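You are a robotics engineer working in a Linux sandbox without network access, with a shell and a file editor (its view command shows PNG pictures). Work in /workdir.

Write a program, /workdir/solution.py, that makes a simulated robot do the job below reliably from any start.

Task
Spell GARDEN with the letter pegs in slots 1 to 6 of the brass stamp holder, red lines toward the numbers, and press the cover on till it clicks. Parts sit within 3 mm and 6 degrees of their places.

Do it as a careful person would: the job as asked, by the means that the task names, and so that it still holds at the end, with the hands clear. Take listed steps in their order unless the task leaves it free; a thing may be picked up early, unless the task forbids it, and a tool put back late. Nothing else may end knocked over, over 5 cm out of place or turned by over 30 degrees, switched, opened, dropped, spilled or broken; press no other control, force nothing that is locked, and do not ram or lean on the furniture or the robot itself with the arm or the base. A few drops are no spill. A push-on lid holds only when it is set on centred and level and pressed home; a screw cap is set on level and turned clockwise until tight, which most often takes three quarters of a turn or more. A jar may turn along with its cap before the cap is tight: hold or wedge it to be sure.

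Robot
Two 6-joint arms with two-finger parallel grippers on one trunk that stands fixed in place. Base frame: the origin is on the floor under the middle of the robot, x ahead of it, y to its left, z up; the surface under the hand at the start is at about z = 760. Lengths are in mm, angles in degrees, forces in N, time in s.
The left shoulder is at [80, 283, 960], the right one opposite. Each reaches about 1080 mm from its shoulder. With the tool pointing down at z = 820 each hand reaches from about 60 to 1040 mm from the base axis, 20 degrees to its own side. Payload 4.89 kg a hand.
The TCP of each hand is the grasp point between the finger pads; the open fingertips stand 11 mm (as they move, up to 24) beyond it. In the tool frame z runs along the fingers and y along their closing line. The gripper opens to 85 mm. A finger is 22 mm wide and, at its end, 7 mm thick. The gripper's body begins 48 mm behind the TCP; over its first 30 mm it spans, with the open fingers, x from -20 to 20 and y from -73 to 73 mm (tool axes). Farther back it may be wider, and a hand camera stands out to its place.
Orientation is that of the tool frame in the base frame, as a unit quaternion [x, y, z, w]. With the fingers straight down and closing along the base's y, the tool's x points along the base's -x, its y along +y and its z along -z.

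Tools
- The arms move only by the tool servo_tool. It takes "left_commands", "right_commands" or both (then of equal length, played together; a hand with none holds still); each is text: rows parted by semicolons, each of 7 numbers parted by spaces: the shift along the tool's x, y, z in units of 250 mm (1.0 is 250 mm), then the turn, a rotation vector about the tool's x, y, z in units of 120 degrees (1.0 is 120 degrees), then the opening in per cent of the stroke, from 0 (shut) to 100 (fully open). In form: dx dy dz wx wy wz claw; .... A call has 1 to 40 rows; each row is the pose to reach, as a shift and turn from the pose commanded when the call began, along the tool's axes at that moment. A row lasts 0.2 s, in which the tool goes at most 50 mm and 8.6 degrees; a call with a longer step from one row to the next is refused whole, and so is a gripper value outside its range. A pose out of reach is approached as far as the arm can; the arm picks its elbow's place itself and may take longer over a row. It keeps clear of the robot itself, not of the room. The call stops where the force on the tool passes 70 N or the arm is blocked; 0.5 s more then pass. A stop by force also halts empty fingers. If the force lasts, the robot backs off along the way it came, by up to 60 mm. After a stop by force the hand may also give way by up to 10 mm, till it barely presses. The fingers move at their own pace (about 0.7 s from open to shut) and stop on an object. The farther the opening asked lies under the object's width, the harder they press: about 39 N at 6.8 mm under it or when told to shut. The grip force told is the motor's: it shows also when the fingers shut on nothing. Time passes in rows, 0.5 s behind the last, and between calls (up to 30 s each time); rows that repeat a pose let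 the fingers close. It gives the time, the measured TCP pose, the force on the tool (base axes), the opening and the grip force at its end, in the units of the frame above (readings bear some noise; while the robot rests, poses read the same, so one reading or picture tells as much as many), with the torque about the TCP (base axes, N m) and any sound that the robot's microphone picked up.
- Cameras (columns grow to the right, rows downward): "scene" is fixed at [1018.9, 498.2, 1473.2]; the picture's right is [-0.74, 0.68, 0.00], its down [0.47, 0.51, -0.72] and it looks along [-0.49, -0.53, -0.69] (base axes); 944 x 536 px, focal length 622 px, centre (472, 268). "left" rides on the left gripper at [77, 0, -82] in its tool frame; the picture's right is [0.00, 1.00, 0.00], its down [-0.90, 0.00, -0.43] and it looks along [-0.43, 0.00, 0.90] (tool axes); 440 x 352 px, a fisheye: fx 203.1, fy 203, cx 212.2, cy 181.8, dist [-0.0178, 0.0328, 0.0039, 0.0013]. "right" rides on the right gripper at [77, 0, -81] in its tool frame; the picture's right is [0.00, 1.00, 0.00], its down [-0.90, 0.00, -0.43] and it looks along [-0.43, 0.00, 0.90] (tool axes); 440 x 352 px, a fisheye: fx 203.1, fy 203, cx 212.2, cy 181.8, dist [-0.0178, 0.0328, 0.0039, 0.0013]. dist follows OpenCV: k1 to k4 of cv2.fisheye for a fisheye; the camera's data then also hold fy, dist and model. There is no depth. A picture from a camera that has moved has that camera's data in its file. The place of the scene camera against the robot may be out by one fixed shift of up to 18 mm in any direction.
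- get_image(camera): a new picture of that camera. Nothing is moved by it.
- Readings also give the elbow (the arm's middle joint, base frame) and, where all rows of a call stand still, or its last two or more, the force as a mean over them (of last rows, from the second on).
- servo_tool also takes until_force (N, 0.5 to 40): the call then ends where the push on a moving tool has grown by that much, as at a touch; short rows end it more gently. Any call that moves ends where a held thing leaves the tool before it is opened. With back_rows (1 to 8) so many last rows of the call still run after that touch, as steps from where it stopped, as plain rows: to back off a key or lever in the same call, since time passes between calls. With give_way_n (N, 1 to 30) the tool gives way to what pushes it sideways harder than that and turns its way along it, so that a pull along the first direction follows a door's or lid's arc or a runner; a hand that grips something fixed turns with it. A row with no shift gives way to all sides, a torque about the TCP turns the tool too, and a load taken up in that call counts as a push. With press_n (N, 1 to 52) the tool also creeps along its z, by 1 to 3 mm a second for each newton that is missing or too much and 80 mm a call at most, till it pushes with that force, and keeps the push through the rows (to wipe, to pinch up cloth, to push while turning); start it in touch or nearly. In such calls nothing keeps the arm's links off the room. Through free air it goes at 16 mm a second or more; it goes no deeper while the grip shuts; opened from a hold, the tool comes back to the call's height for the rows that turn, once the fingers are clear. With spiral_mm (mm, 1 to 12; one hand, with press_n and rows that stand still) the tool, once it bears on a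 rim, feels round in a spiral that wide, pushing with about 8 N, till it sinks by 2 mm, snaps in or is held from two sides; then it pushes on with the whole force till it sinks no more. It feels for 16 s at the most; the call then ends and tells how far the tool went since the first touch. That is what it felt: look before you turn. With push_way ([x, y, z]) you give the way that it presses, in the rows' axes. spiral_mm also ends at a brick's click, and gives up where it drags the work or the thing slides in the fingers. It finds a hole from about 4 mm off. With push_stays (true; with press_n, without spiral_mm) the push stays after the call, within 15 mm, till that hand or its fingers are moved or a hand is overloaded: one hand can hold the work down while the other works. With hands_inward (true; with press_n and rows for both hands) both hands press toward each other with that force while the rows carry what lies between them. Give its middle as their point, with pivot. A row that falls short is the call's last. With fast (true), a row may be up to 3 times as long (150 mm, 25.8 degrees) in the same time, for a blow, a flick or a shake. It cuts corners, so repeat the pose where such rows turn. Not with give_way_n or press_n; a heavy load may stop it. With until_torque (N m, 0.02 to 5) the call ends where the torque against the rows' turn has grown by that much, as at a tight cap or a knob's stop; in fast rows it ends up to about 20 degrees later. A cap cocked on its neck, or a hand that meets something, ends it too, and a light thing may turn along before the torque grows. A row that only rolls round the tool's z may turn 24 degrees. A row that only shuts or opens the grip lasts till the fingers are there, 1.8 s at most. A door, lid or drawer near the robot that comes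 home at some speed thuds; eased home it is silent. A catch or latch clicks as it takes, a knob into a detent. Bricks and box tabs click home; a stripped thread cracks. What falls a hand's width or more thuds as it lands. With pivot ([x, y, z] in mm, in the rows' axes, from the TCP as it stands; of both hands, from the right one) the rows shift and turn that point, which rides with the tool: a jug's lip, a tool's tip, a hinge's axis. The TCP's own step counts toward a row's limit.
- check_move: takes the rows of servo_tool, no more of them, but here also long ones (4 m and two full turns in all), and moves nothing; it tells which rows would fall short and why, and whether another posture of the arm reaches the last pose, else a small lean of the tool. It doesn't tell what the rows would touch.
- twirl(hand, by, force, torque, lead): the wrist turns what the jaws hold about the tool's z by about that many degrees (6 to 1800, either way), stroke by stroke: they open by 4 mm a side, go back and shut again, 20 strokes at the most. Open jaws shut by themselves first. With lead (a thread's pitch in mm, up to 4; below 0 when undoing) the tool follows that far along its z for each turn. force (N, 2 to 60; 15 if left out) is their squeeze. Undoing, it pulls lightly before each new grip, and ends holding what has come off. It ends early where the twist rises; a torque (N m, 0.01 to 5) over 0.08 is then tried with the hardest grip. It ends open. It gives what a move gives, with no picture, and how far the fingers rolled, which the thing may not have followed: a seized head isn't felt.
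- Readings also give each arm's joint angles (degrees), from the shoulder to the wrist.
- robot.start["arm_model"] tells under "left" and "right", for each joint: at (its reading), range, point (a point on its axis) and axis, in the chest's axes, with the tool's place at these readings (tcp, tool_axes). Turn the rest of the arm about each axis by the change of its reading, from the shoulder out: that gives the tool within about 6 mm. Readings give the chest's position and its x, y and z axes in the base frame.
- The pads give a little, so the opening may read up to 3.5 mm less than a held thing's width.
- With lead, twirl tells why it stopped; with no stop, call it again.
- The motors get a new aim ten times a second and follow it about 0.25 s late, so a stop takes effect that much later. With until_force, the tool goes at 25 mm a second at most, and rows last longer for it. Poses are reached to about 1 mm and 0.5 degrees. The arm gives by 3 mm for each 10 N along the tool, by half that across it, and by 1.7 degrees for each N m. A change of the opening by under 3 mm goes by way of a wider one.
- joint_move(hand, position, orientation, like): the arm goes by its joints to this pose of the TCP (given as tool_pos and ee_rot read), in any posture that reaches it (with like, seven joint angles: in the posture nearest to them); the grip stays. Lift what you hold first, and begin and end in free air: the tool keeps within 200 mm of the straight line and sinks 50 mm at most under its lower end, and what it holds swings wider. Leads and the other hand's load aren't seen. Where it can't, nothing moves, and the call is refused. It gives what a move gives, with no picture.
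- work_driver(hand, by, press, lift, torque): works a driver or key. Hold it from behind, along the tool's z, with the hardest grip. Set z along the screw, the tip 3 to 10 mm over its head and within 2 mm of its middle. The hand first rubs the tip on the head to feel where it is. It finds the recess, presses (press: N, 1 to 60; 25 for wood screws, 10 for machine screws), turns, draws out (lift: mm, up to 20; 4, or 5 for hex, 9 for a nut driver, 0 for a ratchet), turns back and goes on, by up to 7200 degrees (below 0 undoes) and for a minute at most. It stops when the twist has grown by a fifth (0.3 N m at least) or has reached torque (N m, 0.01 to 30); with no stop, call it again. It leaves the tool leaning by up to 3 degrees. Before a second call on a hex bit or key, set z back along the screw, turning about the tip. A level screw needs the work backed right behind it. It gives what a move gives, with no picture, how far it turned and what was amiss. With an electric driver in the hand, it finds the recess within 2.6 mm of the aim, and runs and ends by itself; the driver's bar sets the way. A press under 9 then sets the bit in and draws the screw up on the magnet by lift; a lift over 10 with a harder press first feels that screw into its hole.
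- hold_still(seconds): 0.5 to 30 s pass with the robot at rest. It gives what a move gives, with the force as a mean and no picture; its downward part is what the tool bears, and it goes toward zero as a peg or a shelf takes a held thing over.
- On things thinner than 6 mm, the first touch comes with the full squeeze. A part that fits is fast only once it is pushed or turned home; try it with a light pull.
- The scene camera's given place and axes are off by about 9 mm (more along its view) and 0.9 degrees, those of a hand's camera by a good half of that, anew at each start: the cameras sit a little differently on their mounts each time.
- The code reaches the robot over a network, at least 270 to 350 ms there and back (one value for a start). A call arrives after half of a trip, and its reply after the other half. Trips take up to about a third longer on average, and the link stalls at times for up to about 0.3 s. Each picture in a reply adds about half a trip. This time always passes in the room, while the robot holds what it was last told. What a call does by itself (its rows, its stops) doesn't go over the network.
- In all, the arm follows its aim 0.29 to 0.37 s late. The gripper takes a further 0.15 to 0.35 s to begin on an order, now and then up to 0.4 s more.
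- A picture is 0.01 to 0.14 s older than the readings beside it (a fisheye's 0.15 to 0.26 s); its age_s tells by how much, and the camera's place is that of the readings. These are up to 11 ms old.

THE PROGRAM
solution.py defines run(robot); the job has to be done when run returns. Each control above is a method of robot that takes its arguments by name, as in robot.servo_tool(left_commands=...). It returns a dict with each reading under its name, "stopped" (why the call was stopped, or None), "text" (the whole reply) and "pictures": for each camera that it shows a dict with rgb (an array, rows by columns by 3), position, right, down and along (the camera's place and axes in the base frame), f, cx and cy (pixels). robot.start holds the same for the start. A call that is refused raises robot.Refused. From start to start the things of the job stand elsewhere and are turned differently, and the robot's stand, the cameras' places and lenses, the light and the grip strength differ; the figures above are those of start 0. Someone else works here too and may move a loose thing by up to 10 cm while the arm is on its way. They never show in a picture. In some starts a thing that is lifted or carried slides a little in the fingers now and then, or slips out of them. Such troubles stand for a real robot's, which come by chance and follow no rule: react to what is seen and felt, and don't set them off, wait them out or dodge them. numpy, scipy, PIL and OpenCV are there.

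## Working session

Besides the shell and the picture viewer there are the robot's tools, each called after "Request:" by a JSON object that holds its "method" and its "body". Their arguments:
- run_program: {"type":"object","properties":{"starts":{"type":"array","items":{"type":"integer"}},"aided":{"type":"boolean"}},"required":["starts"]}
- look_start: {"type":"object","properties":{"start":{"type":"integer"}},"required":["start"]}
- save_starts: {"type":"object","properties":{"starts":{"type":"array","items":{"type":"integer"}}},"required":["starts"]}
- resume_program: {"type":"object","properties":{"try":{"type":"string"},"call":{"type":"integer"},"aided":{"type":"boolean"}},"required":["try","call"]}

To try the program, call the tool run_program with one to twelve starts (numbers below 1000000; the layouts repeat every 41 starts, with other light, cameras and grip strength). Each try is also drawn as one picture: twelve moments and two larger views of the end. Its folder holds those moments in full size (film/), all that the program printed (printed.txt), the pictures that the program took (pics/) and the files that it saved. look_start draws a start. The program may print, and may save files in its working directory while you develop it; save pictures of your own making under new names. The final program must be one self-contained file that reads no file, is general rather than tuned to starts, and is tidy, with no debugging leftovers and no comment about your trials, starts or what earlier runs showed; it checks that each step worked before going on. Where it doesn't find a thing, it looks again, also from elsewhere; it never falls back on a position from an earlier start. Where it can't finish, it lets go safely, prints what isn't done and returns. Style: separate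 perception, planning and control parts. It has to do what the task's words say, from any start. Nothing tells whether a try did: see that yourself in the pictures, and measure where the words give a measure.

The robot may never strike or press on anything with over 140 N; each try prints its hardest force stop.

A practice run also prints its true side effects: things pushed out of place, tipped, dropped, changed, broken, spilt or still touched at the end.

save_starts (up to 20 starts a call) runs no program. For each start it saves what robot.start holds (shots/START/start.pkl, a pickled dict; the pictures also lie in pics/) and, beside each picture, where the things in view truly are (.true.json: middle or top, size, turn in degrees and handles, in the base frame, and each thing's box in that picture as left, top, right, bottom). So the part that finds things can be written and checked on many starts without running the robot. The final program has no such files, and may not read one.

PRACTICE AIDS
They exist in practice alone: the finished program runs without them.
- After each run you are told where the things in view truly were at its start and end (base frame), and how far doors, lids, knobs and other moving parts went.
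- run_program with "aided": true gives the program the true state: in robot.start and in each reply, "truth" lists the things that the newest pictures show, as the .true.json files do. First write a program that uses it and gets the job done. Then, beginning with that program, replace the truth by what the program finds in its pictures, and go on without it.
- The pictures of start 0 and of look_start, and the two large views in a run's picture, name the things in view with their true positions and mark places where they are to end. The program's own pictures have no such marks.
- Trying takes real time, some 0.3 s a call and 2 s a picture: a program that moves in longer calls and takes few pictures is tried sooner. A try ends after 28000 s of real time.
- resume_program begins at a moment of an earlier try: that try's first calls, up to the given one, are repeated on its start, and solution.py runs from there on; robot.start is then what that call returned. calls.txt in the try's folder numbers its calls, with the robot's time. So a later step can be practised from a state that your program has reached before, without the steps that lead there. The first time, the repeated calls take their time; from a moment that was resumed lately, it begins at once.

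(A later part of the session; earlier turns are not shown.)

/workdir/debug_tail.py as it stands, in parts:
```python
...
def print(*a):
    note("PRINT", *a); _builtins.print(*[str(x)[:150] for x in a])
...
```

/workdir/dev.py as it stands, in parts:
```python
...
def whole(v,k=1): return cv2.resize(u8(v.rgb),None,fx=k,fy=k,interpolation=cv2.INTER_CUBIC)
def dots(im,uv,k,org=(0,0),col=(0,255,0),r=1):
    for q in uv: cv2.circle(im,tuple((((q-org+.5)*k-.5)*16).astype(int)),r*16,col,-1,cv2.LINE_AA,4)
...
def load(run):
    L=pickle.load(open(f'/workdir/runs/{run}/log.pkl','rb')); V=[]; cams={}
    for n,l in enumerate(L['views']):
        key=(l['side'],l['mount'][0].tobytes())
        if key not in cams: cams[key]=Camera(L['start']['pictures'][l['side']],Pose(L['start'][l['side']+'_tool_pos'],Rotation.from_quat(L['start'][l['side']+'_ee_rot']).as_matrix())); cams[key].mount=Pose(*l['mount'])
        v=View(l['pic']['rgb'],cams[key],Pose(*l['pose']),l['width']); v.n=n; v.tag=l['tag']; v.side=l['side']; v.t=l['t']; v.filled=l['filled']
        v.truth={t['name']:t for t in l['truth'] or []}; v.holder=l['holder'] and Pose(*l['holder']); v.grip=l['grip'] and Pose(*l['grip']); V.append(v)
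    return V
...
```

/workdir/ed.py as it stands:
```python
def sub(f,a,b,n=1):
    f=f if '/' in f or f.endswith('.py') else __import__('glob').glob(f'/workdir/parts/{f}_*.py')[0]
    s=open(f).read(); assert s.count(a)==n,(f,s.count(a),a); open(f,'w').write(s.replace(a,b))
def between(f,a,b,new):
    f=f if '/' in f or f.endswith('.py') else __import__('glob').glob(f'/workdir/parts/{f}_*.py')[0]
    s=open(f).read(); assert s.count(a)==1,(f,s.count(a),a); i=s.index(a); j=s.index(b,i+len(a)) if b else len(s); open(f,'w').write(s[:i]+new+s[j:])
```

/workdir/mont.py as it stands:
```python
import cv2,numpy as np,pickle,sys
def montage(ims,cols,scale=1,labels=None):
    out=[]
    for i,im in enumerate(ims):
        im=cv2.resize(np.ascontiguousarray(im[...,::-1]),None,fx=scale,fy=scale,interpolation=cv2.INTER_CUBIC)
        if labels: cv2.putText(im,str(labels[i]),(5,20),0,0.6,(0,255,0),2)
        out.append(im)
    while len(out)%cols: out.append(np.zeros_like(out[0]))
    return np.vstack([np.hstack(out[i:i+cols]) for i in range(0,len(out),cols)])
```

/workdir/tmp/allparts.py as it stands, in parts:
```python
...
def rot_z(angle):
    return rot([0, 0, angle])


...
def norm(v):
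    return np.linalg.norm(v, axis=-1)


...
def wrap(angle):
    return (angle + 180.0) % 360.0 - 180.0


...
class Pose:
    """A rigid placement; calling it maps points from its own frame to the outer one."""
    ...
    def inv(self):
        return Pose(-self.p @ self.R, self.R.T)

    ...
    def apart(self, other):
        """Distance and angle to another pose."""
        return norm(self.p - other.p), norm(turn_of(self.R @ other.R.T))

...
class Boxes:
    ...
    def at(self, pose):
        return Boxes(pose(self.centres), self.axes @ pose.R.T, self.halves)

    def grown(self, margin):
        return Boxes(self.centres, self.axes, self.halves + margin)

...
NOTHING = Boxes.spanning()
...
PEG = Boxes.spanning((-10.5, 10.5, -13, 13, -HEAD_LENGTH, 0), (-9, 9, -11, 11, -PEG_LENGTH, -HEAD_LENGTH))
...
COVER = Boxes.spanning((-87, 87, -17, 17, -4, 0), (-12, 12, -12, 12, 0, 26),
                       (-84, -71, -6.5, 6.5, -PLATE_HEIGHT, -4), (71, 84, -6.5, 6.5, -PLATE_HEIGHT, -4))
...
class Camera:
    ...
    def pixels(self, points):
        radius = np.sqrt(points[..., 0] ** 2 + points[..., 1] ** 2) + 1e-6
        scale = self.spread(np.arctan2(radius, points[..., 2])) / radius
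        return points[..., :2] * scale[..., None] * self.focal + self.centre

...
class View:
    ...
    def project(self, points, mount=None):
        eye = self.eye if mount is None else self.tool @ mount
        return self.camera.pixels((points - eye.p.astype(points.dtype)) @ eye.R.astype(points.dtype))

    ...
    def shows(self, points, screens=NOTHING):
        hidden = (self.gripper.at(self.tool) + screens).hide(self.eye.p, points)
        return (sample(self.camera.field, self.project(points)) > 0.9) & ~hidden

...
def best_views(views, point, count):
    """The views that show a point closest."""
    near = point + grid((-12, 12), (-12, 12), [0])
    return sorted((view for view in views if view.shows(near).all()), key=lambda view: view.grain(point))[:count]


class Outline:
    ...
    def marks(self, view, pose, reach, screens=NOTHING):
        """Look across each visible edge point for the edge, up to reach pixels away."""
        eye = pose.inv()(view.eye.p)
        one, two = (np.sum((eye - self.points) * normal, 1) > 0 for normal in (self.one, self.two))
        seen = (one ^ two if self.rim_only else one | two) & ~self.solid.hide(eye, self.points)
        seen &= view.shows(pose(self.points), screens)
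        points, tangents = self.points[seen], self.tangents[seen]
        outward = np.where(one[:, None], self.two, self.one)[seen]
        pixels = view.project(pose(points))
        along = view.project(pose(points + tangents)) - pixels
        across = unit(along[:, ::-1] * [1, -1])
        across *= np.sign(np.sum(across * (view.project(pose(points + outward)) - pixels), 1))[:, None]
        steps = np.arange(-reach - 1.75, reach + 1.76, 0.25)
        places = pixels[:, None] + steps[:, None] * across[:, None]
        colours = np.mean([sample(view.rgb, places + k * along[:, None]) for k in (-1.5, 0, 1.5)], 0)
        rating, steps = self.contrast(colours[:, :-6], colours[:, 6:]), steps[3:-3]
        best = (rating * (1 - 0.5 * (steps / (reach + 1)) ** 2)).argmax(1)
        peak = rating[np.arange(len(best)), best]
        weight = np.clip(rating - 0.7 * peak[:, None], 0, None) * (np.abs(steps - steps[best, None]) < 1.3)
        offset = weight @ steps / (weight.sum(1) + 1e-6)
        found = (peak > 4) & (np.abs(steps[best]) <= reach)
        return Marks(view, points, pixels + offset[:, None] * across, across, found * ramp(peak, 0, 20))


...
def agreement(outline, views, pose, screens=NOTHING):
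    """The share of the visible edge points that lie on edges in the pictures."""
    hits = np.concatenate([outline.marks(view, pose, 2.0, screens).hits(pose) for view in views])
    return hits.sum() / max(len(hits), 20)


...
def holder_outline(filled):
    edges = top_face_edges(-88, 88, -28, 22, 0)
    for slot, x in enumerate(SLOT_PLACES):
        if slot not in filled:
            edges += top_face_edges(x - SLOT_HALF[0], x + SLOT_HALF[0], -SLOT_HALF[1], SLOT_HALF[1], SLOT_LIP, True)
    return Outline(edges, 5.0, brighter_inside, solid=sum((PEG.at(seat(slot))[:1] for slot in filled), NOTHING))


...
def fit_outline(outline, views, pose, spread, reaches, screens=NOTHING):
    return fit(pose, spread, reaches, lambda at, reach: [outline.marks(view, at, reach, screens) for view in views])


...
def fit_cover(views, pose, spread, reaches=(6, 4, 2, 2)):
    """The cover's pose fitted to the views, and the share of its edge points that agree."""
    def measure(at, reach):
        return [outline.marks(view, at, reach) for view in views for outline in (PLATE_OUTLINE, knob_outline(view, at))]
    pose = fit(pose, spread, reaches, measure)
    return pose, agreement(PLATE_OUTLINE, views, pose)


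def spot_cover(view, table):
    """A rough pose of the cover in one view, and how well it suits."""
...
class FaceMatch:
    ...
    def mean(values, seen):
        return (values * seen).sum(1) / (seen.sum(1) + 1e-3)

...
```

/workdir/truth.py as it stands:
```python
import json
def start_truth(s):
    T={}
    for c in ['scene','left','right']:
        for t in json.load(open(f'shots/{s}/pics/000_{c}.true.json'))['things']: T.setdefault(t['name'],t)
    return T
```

```bash
cd /workdir && sed -n '28,45p;70,135p;305,365p' runs/013_start22/notes.txt | grep -v "letters_seated {}\|view[0-9]\| \. " | cut -c1-170
```

```text
  94.1  < find_cover <[809.13 215.7  744.18] yaw 89.9 z[-0.   -0.01  1.  ]> cpu 2.9
  94.1  < find_pegs [Peg(S mid [742.42 197.5  787.29] yaw 175.1 z[0. 0. 1.] like 0.98 ev 1.27)
            Peg(E mid [707.53 105.76 786.63] yaw 54.6 z[0. 0. 1.] like 0.98 ev 1.38)
            Peg(T mid [679.39 231.5  787.48] yaw -5.7 z[0. 0. 1.] like 0.98 ev 1.11)
            Peg(None mid [ 605.06 -339.91  787.12] yaw 90.9 z[0. 0. 1.] like 0.95 ev 1.11)
            Peg(G mid [645.65 277.56 785.96] yaw -83.1 z[0. 0. 1.] like 0.97 ev 1.01)
            Peg(B mid [ 623.77 -289.78  787.96] yaw 91.2 z[0. 0. 1.] like 0.97 ev 0.66)
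            Peg(None mid [539.6  110.31 771.74] yaw -87.1 z[-0.99 -0.05  0.1 ] like 0.00 ev 0.99)
            Peg(None mid [ 533.97 -192.86  769.09] yaw 135.4 z[-0.96  0.29  0.01] like 0.00 ev 1.01)] cpu 2.2
  94.1  > set_letter [0]
  94.1   > candidate [G]
  94.1   < candidate Peg(G mid [645.65 277.56 785.96] yaw -83.1 z[0. 0. 1.] like 0.97 ev 1.01) cpu 0.0
  94.1   > pick_peg [Peg(G mid [645.65 277.56 785.96] yaw -83.1 z[0. 0. 1.] like 0.97 ev 1.01)
            Pickup(left w26 open 38 cost 2.1 <[ 0.    0.   13.01] yaw -0.0 z[ 0.  0. -1.]>)]
 109.4    < confirm_peg Peg(G mid [644.95 277.53 786.72] yaw -83.9 z[0. 0. 1.] like 0.97 ev 1.70) cpu 0.1
 133.5  > set_letter [1]
 133.5   > candidate [A]
 133.5    > examine [Peg(None mid [539.6  110.31 771.74] yaw -87.1 z[-0.99 -0.05  0.1 ] like 0.00 ev 0.99)]
 149.0     < find_pegs [Peg(D mid [540.59 109.88 773.02] yaw 92.9 z[-0.99 -0.05  0.12] like 0.97 ev 1.58)] cpu 0.4
 149.0    > examine [Peg(None mid [ 533.97 -192.86  769.09] yaw 135.4 z[-0.96  0.29  0.01] like 0.00 ev 1.01)]
 168.6     < find_pegs [Peg(N mid [ 533.58 -192.58  770.57] yaw -104.1 z[-0.97  0.23  0.  ] like 0.95 ev 1.50)] cpu 0.4
 168.6    > examine [Peg(None mid [ 605.06 -339.91  787.12] yaw 90.9 z[0. 0. 1.] like 0.95 ev 1.11)]
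 184.0     < find_pegs [Peg(R mid [ 605.04 -340.06  786.96] yaw 91.1 z[0. 0. 1.] like 0.99 ev 1.39)
            Peg(B mid [ 624.38 -289.67  786.72] yaw 93.5 z[0. 0. 1.] like 0.98 ev 1.53)] cpu 0.5
 184.0    > survey [{'left': [(700, -20), (560, 150), (850, 150), (700, 350), (560, 540), (780, 560)], 'right': [(560, -40), (850, -40), (700, -240), (560, -460), (800, -
 228.6     < find_cover <[ 729.26 -307.97  794.15] yaw 95.2 z[ 0.   -0.01  1.  ]> cpu 3.3
 228.6     < find_pegs [Peg(B mid [ 624.64 -290.34  788.58] yaw 88.9 z[0. 0. 1.] like 0.95 ev 0.62)
            Peg(S mid [742.19 197.26 786.82] yaw 173.8 z[0. 0. 1.] like 0.94 ev 0.75)
            Peg(E mid [707.22 105.06 786.16] yaw 54.8 z[0. 0. 1.] like 0.92 ev 0.70)
            Peg(R mid [ 606.26 -339.84  788.23] yaw 94.2 z[0. 0. 1.] like 0.93 ev 0.68)
            Peg(T mid [679.1  232.61 788.73] yaw -5.1 z[0. 0. 1.] like 0.96 ev 0.68)
            Peg(None mid [538.69 110.72 772.21] yaw -89.3 z[-0.99 -0.02  0.11] like 0.00 ev 1.03)
            Peg(None mid [ 533.45 -193.82  767.77] yaw 176.9 z[-0.96  0.21 -0.18] like 0.00 ev 1.03)
            Peg(None mid [821.42 231.5  774.82] yaw -72.9 z[ 0.97  0.23 -0.  ] like 0.00 ev 1.24)] cpu 2.4
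 228.6    > examine [Peg(D mid [538.69 110.72 772.21] yaw -89.3 z[-0.99 -0.02  0.11] like 0.00 ev 1.03)]
 254.3     < find_pegs [Peg(D mid [540.62 109.64 773.08] yaw 93.2 z[-0.99 -0.06  0.12] like 0.97 ev 1.62)] cpu 0.3
 254.3    > examine [Peg(N mid [ 533.45 -193.82  767.77] yaw 176.9 z[-0.96  0.21 -0.18] like 0.00 ev 1.03)]
 273.7     < find_pegs [Peg(N mid [ 533.71 -192.46  770.75] yaw -89.5 z[-0.97  0.23 -0.  ] like 0.95 ev 1.58)] cpu 0.3
 273.7    > examine [Peg(None mid [821.42 231.5  774.82] yaw -72.9 z[ 0.97  0.23 -0.  ] like 0.00 ev 1.24)]
 305.2     < find_pegs [Peg(A mid [821.43 231.72 773.14] yaw -56.6 z[ 0.98  0.2  -0.01] like 0.91 ev 1.51)] cpu 0.3
 305.2   < candidate Peg(A mid [821.43 231.72 773.14] yaw -56.6 z[ 0.98  0.2  -0.01] like 0.91 ev 1.51) cpu 11.7
 305.2   < regrip [Pickup(left w26 open 38 cost 2.7 <[24.01  0.   -9.  ] yaw 180.0 z[-1.  0. -0.]>) _] cpu 0.4
 305.2   > pick_peg [Peg(A mid [821.43 231.72 773.14] yaw -56.6 z[ 0.98  0.2  -0.01] like 0.91 ev 1.51)
            Pickup(left w26 open 38 cost 2.7 <[24.01  0.   -9.  ] yaw 180.0 z[-1.  0. -0.]>)]
 310.5    < confirm_peg Peg(A mid [821.29 231.79 773.23] yaw -62.8 z[ 0.98  0.2  -0.01] like 0.91 ev 2.11) cpu 0.0
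 310.5    > take [left <[830.92 233.05 797.15] yaw 11.3 z[-0.01  0.03 -1.  ]>]
 316.6         TRUE letter a peg [821.0, 231.0, 773.0] yaw -171.0 tilt 90 [762.0, 784.0]
 316.6   < pick_peg left cpu 0.1
 316.6   > put_down [left]
 548.0     < track_holder <[672.98 -82.67 780.22] yaw 137.8 z[0. 0. 1.]> cpu 0.0
 548.0  > set_letter [5]
 548.0   > candidate [N]
 548.0   < candidate Peg(N mid [ 533.71 -192.46  770.75] yaw -89.5 z[-0.97  0.23 -0.  ] like 0.95 ev 1.58) cpu 0.0
 548.0   < regrip [Pickup(right w26 open 38 cost 2.7 <[-20.79   0.     3.  ] yaw -0.0 z[ 0.87 -0.   -0.5 ]>) _] cpu 0.4
 548.0   > pick_peg [Peg(N mid [ 533.71 -192.46  770.75] yaw -89.5 z[-0.97  0.23 -0.  ] like 0.95 ev 1.58)
            Pickup(right w26 open 38 cost 2.7 <[-20.79   0.     3.  ] yaw -0.0 z[ 0.87 -0.   -0.5 ]>)]
 557.8    < confirm_peg Peg(N mid [ 533.84 -191.99  770.32] yaw -153.1 z[-0.97  0.22  0.01] like 0.95 ev 1.21) cpu 0.0
 557.8    > take [right <[ 513.05 -187.09  791.26] yaw 167.2 z[ 0.48 -0.12 -0.87]>]
 564.7         TRUE letter n peg [534.0, -192.0, 771.0] yaw -145.0 tilt 90 [760.0, 781.0]
 564.7   < pick_peg right cpu 0.1
 564.7   > put_down [right]
 570.0        TRUE letter n peg [581.0, -159.0, 857.0] yaw 85.0 tilt 36 [832.0, 882.0]
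 573.0        TRUE letter n peg [600.0, -140.0, 839.0] yaw 77.0 tilt 0 [820.0, 857.0]
 578.0        TRUE letter n peg [599.0, -140.0, 779.0] yaw 77.0 tilt 0 [760.0, 797.0]
 582.5   > candidate [N]
 582.5   < candidate Peg(N mid [ 599.5  -140.07  778.79] yaw 76.9 z[-0.01 -0.    1.  ] like 0.00 ev 0.00) cpu 0.0
 582.5   > pick_peg [Peg(N mid [ 599.5  -140.07  778.79] yaw 76.9 z[-0.01 -0.    1.  ] like 0.00 ev 0.00)
            Pickup(right w26 open 38 cost 2.1 <[ 2.    0.   13.01] yaw -0.0 z[ 0.  0. -1.]>)]
 587.1    < confirm_peg Peg(N mid [ 599.56 -140.72  778.72] yaw 78.6 z[0. 0. 1.] like 0.99 ev 2.24) cpu 0.1
 587.1    > take [right <[ 599.96 -138.76  810.22] yaw 78.6 z[ 0.  0. -1.]>]
 592.8         TRUE letter n peg [600.0, -140.0, 779.0] yaw 78.0 tilt 1 [760.0, 797.0]
 592.8   < pick_peg right cpu 0.2
 592.8   > insert [right 5]
 592.8    > fit_in [right <[55.  0. 18.] yaw 0.0 z[0. 0. 1.]> 19.00]
 597.7         TRUE letter n peg [632.0, -46.0, 839.0] yaw 138.0 tilt 1 [820.0, 858.0]
 597.7     < find_held_peg <[632.23 -46.17 857.86] yaw 137.9 z[ 0. -0.  1.]> cpu 0.0
 597.7     < track_holder <[673.28 -82.11 780.22] yaw 138.3 z[0. 0. 1.]> cpu 0.0
 601.3         TRUE letter n peg [632.0, -45.0, 803.0] yaw 138.0 tilt 1 [784.0, 822.0]
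 601.3     < find_held_peg <[632.89 -45.03 821.44] yaw 138.3 z[-0. -0.  1.]> cpu 0.0
 601.3     < track_holder None cpu 0.0
 601.3     > find_holder [right]
 605.5          TRUE letter n peg [671.0, -84.0, 892.0] yaw 180.0 tilt 1 [873.0, 911.0]
 605.5       < letters_seated {0: 0.0, 1: np.float64(0.9720669694947746), 2: np.float64(0.9782817831635855), 3: np.float64(0.9811150660697343), 4: np.float64(0.9815636554
 605.5       < letters_seated {0: np.float64(0.012961182856196614), 1: np.float64(0.4426343061864178), 2: np.float64(0.40441090355105747), 3: np.float64(0.452788083262047
 605.5      < find_holder None cpu 0.2
 608.3          TRUE letter n peg [692.0, 27.0, 891.0] yaw 180.0 tilt 0 [872.0, 910.0]
 608.3       < letters_seated {0: np.float64(0.9585544419688387), 1: np.float64(0.9734910468541604), 2: np.float64(0.9778574318786323), 3: np.float64(0.974325319814751), 
 608.3       < letters_seated {0: np.float64(-0.03829748844708282), 1: np.float64(0.3817891404671865), 2: np.float64(0.4226374428347072), 3: np.float64(0.427768530317908)
 608.3      < find_holder <[674.32 -82.45 780.22] yaw 138.3 z[0. 0. 1.]> cpu 0.2
 612.1         TRUE letter n peg [632.0, -46.0, 837.0] yaw 138.0 tilt 0 [818.0, 855.0]
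 612.1     < find_held_peg <[633.23 -46.44 855.61] yaw 138.7 z[ 0. -0.  1.]> cpu 0.0
 612.1     < track_holder <[673.6  -82.19 780.22] yaw 138.3 z[0. 0. 1.]> cpu 0.0
 615.8         TRUE letter n peg [632.0, -46.0, 802.0] yaw 138.0 tilt 0 [784.0, 821.0]
 615.8     < find_held_peg <[632.66 -45.6  821.02] yaw 138.3 z[ 0. -0.  1.]> cpu 0.0
```

```bash
cd /workdir && cat >> dev.py <<'EOF'
def true_holder(V,v):
    """holder pose from the truth of the nearest view that has it (rounded to 1 mm and 1 degree)"""
    t=min((w for w in V if 'stamp holder' in w.truth),key=lambda w:abs(w.n-v.n-0.1*0)).truth['stamp holder']
    return Pose([t['centre'][0],t['centre'][1],t['foot_top_z'][0]+20],rot_z(t['yaw']))@Pose([0,3,0])
EOF
cat > t22.py <<'EOF'
from dev import *
ims=[];lab=[]
for run,ns in [('013_start0',[68,69,70,71]),('013_start22',[87,88]),('013_start36',[35,39])]:
    V=load(run); print([(v.n,v.tag.split('/')[-1]) for v in V[-16:]])
    for n in ns:
        v=V[n]; H=true_holder(V,v); filled=v.filled
        if 'check' in v.tag: filled=filled+(len(filled),)
        scr=PEG.at(v.tool@v.grip.inv()).grown(1) if v.grip else NOTHING
        im=whole(v,1.5) ; m=holder_outline(filled).marks(v,H,3,scr)
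        dots(im,v.project(H(m.points)),1.5,col=(0,255,0)); dots(im,m.pixels[m.weight>0],1.5,col=(255,0,0))
        ims.append(im[:500,60:600]); lab.append(n)
cv2.imwrite('tmp/a.png',montage(ims,4,1,lab))
EOF
python t22.py
```

```text
[(64, 'sight_peg'), (65, 'sight_peg'), (66, 'check_seated'), (67, 'pick_peg'), (68, 'sight_peg'), (69, 'sight_peg'), (70, 'check_seated'), (71, 'look'), (72, 'look'), (73, 'look'), (74, 'look'), (75, 'look'), (76, 'look'), (77, 'pick_cover'), (78, 'sight_cover'), (79, 'sight_cover')]
[(82, 'look'), (83, 'look'), (84, 'sight_peg'), (85, 'sight_peg'), (86, 'look'), (87, 'look'), (88, 'sight_peg'), (89, 'sight_peg'), (90, 'check_seated'), (91, 'look'), (92, 'look'), (93, 'look'), (94, 'look'), (95, 'pick_cover'), (96, 'sight_cover'), (97, 'sight_cover')]
[(44, 'pick_peg'), (45, 'pick_peg'), (46, 'look'), (47, 'look'), (48, 'look'), (49, 'pick_peg'), (50, 'sight_peg'), (51, 'sight_peg'), (52, 'check_seated'), (53, 'look'), (54, 'look'), (55, 'look'), (56, 'look'), (57, 'pick_cover'), (58, 'sight_cover'), (59, 'sight_cover')]
```

View /workdir/tmp/a.png

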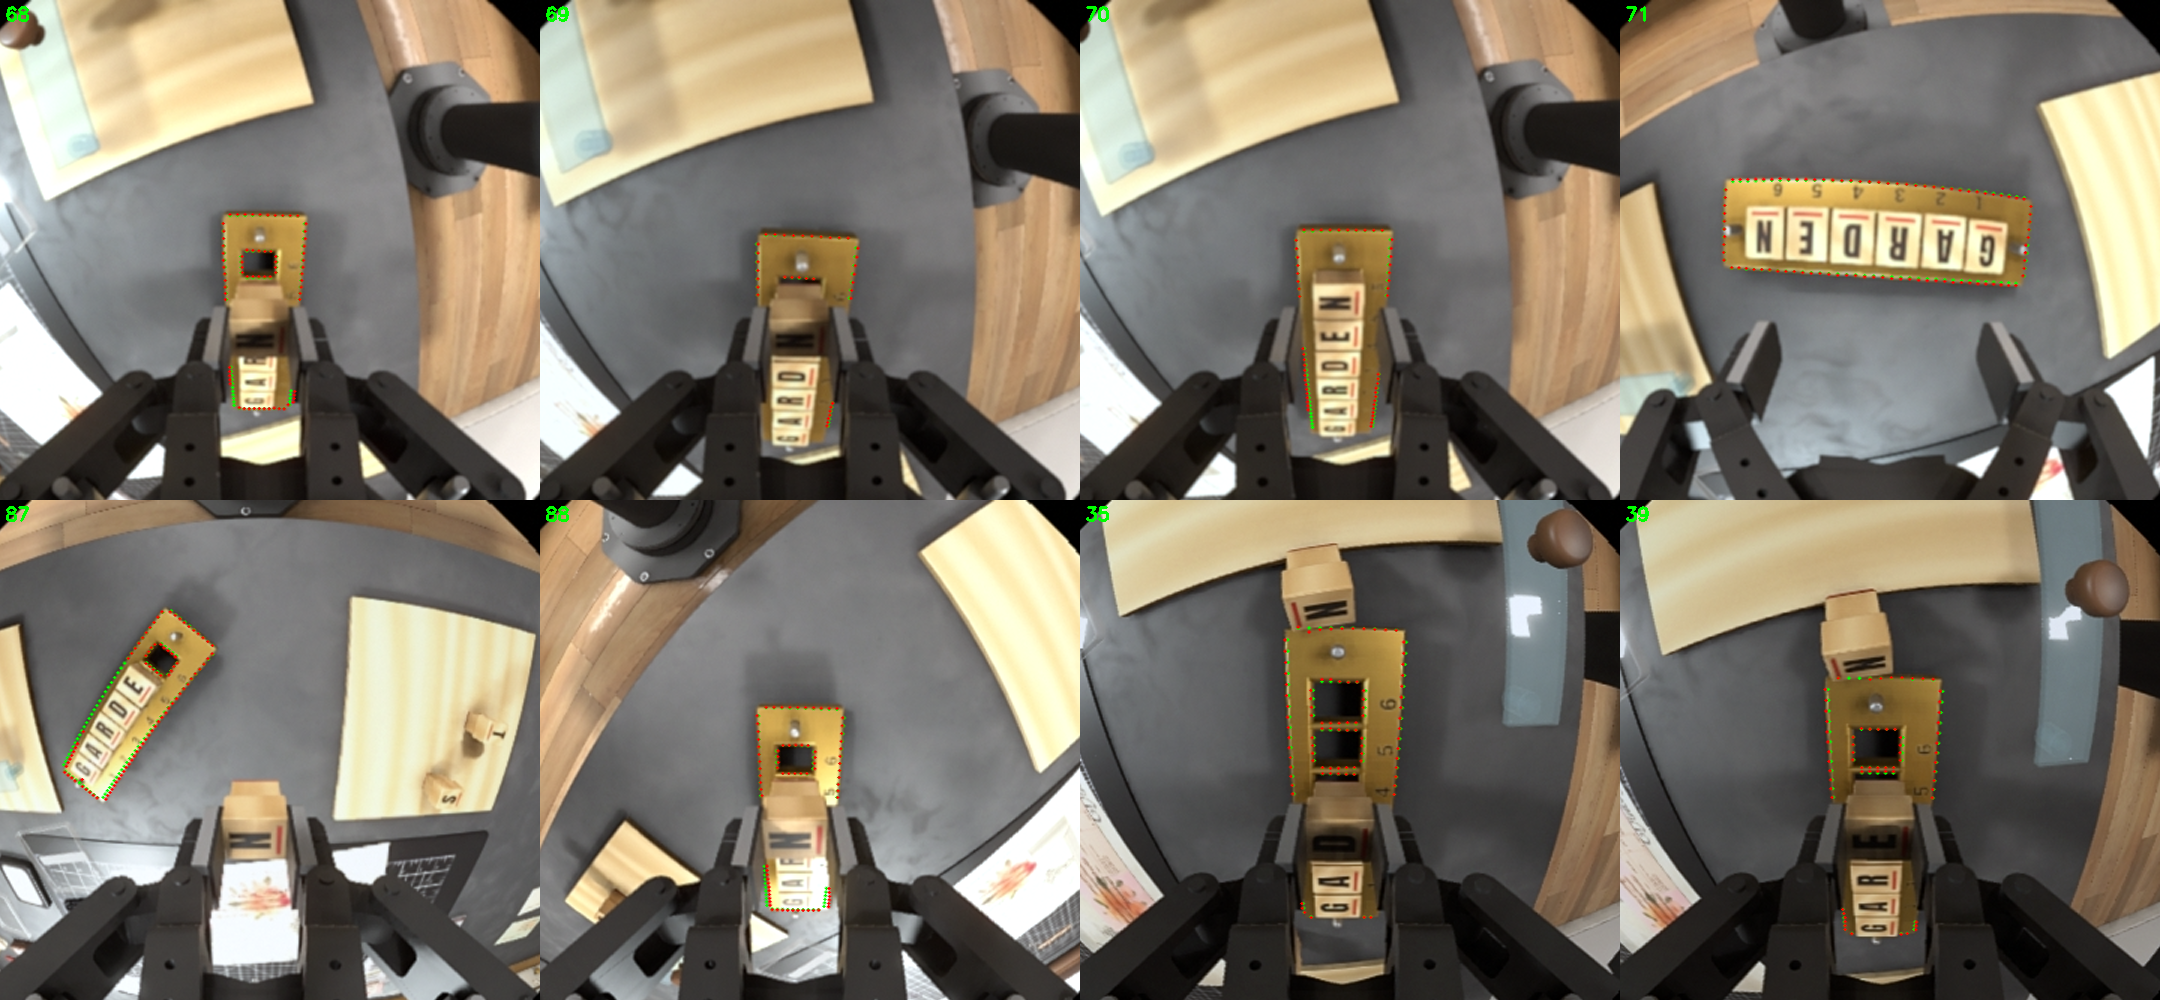

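```bash
cd /workdir && python - <<'EOF'
from ed import *
sub('c','''        found = (peak > 4) & (np.abs(steps[best]) <= reach)
''','''        found = (peak > 4) & (np.abs(steps[best]) <= reach)
''')
sub('c','''        seen &= view.shows(pose(self.points), screens)
''','''        seen &= view.shows(pose(self.points), screens + view.gripper.grown(2.0).at(view.tool))
''')
EOF
cat > t23.py <<'EOF'
from dev import *
import allparts as A
runs=[r.split('/')[-1] for p in sys.argv[1:] for r in sorted(glob.glob(f'runs/{p}*'))]
cases=[]
for run in runs:
    V=load(run); ref=None
    for i,v in enumerate(V):
        if 'overviews' in v.tag and 'first_survey' in v.tag and 'calibrate' not in v.tag: ref=v.holder; tref=true_holder(V,v)
        kind=v.tag.split('/')[-1] if 'proofread/look' not in v.tag else 'proof'
        if kind not in('sight_peg','check_seated','proof','sight_cover'): continue
        if max(true_holder(V,v).apart(tref))>0.1: continue
        filled=v.filled
        if kind=='check_seated': filled=tuple(sorted(filled+(int(round(ref.inv()(v.tool.p)[0]/22+2.5)),)))
        scr=(COVER if kind=='sight_cover' else PEG).at(v.tool@v.grip.inv()).grown(1) if v.grip else NOTHING
        cases.append((run,kind,v,ref,filled,scr))
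for spread in ([3,3,0,0,0,2],[1.5,1.5,0,0,0,.3],[1,1,0,0,0,.1]):
    out={}
    for run,kind,v,ref,filled,scr in cases:
        o=holder_outline(filled); pose=fit_outline(o,[v],ref,spread,(5,3,2,2),scr)
        here,*others=(agreement(o,[v],pose@Pose([22*k,0,0]),scr) for k in (0,-1,1,-2,2))
        at=ref.inv()(v.tool.p)*[1,0,0]*(kind in('sight_peg','check_seated')); e=ref.inv()(pose(at))-at
        out.setdefault((kind,len(filled)>=5),[]).append([e[0],e[1],wrap(pose.yaw-ref.yaw),here,here-max(others)])
    print(spread)
    for k,x in sorted(out.items()):
        x=np.array(x); print('  ',k,len(x),'mean',x[:,:3].mean(0),'sd',x[:,:3].std(0),'max',np.abs(x[:,:3]).max(0),'min agr',np.sort(x[:,3])[:3],'margin',np.sort(x[:,4])[:2])
EOF
python t23.py 013 012
cat > t24.py <<'EOF'
from dev import *
runs=[r.split('/')[-1] for p in sys.argv[1:] for r in sorted(glob.glob(f'runs/{p}*'))]
for run in runs:
    V=[v for v in load(run) if 'first_survey' in v.tag and 'calibrate' not in v.tag]
    t=[v.truth['clear cover'] for v in V if 'clear cover' in v.truth][-1]; print(run,t)
    for v in V:
        pose,score=spot_cover(v,760)
        if score>.2:
            pose=fit_cover([v],pose,[8,8,3,0,0,3])[0]; pose,share=fit_cover(best_views(V,pose.p,3) or [v],pose,[4,4,4,0,2,2])
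            print('   ',v.n,'%.2f %.2f'%(score,share),pose.p,'%.0f'%pose.yaw,'OK' if norm(pose.p-t['centre'])<8 else '')
EOF
python t24.py 013
```

```text
[3, 3, 0, 0, 0, 2]
   ('check_seated', False) 22 mean [ 0.04 -0.17 -0.14] sd [0.31 0.51 0.43] max [0.71 1.43 1.28] min agr [0.83 0.86 0.86] margin [0.07 0.1 ]
   ('check_seated', True) 7 mean [ 0.29 -0.63 -0.16] sd [0.21 0.69 0.52] max [0.57 1.81 1.24] min agr [0.91 0.97 0.97] margin [0.1  0.19]
   ('proof', False) 6 mean [ 0.03 -0.13 -0.32] sd [0.24 0.2  0.41] max [0.4  0.44 0.78] min agr [0.97 0.97 0.97] margin [0.24 0.25]
   ('proof', True) 3 mean [-0.12 -0.13  0.1 ] sd [0.31 0.11 0.1 ] max [0.37 0.27 0.24] min agr [0.96 1.   1.  ] margin [0.23 0.29]
   ('sight_cover', True) 6 mean [ 0.45 -0.08  0.29] sd [0.38 0.26 0.07] max [0.74 0.41 0.44] min agr [0.98 1.   1.  ] margin [0.21 0.24]
   ('sight_peg', False) 152 mean [ 0.05  0.01 -0.26] sd [0.22 0.46 0.38] max [0.63 1.45 1.27] min agr [0.85 0.86 0.86] margin [0.01 0.01]
   ('sight_peg', True) 12 mean [ 0.4  -0.78 -0.01] sd [0.19 0.76 0.09] max [0.72 1.69 0.21] min agr [0.92 0.94 0.94] margin [0.21 0.22]
[1.5, 1.5, 0, 0, 0, 0.3]
   ('check_seated', False) 22 mean [ 0.04 -0.18 -0.13] sd [0.31 0.5  0.39] max [0.71 1.43 1.16] min agr [0.82 0.86 0.87] margin [0.07 0.09]
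   ('check_seated', True) 7 mean [ 0.29 -0.6  -0.14] sd [0.21 0.67 0.46] max [0.57 1.8  1.08] min agr [0.93 0.97 0.97] margin [0.1  0.21]
   ('proof', False) 6 mean [ 0.03 -0.13 -0.31] sd [0.24 0.2  0.39] max [0.4  0.43 0.75] min agr [0.96 0.97 0.97] margin [0.24 0.25]
   ('proof', True) 3 mean [-0.11 -0.13  0.09] sd [0.31 0.12 0.09] max [0.36 0.28 0.22] min agr [0.97 1.   1.  ] margin [0.24 0.29]
   ('sight_cover', True) 6 mean [ 0.38 -0.08  0.26] sd [0.4  0.26 0.07] max [0.72 0.41 0.4 ] min agr [0.98 1.   1.  ] margin [0.21 0.24]
   ('sight_peg', False) 152 mean [ 0.05 -0.   -0.23] sd [0.22 0.46 0.33] max [0.63 1.44 1.12] min agr [0.85 0.86 0.86] margin [0.01 0.01]
   ('sight_peg', True) 12 mean [ 0.4  -0.78 -0.01] sd [0.19 0.75 0.06] max [0.72 1.68 0.11] min agr [0.92 0.94 0.94] margin [0.21 0.22]
[1, 1, 0, 0, 0, 0.1]
   ('check_seated', False) 22 mean [ 0.04 -0.22 -0.07] sd [0.3  0.48 0.23] max [0.68 1.44 0.69] min agr [0.75 0.86 0.87] margin [0.07 0.09]
   ('check_seated', True) 7 mean [ 0.31 -0.52 -0.09] sd [0.19 0.67 0.27] max [0.57 1.76 0.65] min agr [0.85 0.97 0.97] margin [0.1 0.2]
   ('proof', False) 6 mean [ 0.03 -0.13 -0.22] sd [0.24 0.2  0.27] max [0.4  0.41 0.54] min agr [0.95 0.96 0.97] margin [0.24 0.25]
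   ('proof', True) 3 mean [-0.11 -0.13  0.06] sd [0.3  0.12 0.07] max [0.35 0.29 0.15] min agr [0.97 1.   1.  ] margin [0.24 0.29]
   ('sight_cover', True) 6 mean [ 0.45 -0.09  0.13] sd [0.36 0.25 0.04] max [0.68 0.41 0.21] min agr [0.98 1.   1.  ] margin [0.21 0.22]
   ('sight_peg', False) 152 mean [ 0.04 -0.07 -0.11] sd [0.22 0.48 0.16] max [0.62 1.44 0.68] min agr [0.82 0.84 0.85] margin [0.01 0.01]
   ('sight_peg', True) 12 mean [ 0.39 -0.77 -0.  ] sd [0.19 0.75 0.02] max [0.72 1.68 0.05] min agr [0.92 0.94 0.94] margin [0.21 0.22]
013_start0 {'name': 'clear cover', 'centre': [713.0, -245.0, 793.0], 'size': [174.0, 34.0, 50.0], 'yaw': -93.0, 'tilt': 0, 'foot_top_z': [768.0, 818.0]}
    6 0.35 0.39 [794.33 180.55 782.44] 89 
    8 0.49 0.57 [808.1  199.15 763.31] 100 
    9 0.41 0.21 [733.86 135.6  792.94] 8 
    10 0.30 0.53 [810.21 183.85 763.92] 100 
    17 1.00 0.90 [ 712.56 -245.06  792.15] 87 OK
    19 0.41 0.05 [ 638.12 -417.69  779.93] 76 
    20 0.89 0.90 [ 712.56 -245.08  792.15] 87 OK
013_start13 {'name': 'clear cover', 'centre': [651.0, -237.0, 789.0], 'size': [174.0, 34.0, 50.0], 'yaw': 111.0, 'tilt': 3, 'foot_top_z': [760.0, 819.0]}
    7 0.45 0.30 [512.77 264.06 850.54] 90 
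    8 0.55 0.21 [553.42 419.52 786.49] -176 
    10 0.38 0.42 [961.53 471.2  786.04] 91 
    11 0.35 0.32 [495.32 319.82 786.75] 90 
    17 0.81 0.67 [ 653.03 -237.08  788.64] 112 OK
    18 0.75 0.67 [ 653.03 -237.07  788.63] 112 OK
    19 0.64 0.67 [ 653.02 -237.08  788.64] 112 OK
    20 0.66 0.67 [ 653.03 -237.08  788.65] 112 OK
013_start22 {'name': 'clear cover', 'centre': [730.0, -309.0, 793.0], 'size': [174.0, 34.0, 50.0], 'yaw': -85.0, 'tilt': 0, 'foot_top_z': [768.0, 818.0]}
    6 0.37 0.67 [809.23 211.15 743.88] 90 
    7 0.27 0.12 [ 549.15 -157.21  774.66] 99 
    8 0.32 0.28 [791.66 227.16 791.23] 89 
    9 0.32 0.65 [809.79 225.55 742.  ] 90 
    10 0.32 0.57 [808.48 250.69 746.39] 90 
    17 0.81 0.54 [ 730.38 -308.9   788.41] 96 OK
    18 0.35 0.15 [ 547.99 -180.12  797.61] 98 
    19 0.32 0.26 [ 536.78 -226.7   749.22] 91 
    20 0.82 0.54 [ 730.38 -308.92  788.51] 96 OK
013_start36 {'name': 'clear cover', 'centre': [521.0, -84.0, 785.0], 'size': [174.0, 34.0, 50.0], 'yaw': 86.0, 'tilt': 0, 'foot_top_z': [760.0, 810.0]}
    6 0.23 0.14 [821.37 114.75 783.31] 111 
    7 0.94 0.92 [521.32 -84.76 781.93] 86 OK
    8 0.33 0.16 [795.14 168.66 787.08] 9 
    9 0.33 0.13 [836.81 166.03 787.87] 175 
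    10 0.44 0.48 [972.41 429.98 773.21] 94 
    11 0.20 0.07 [467.7  266.54 791.14] 25 
    17 0.21 0.08 [815.79  74.83 787.5 ] 140 
    18 0.97 0.92 [521.32 -84.76 781.93] 86 OK
    19 0.35 0.92 [521.31 -84.77 781.93] 86 OK
```

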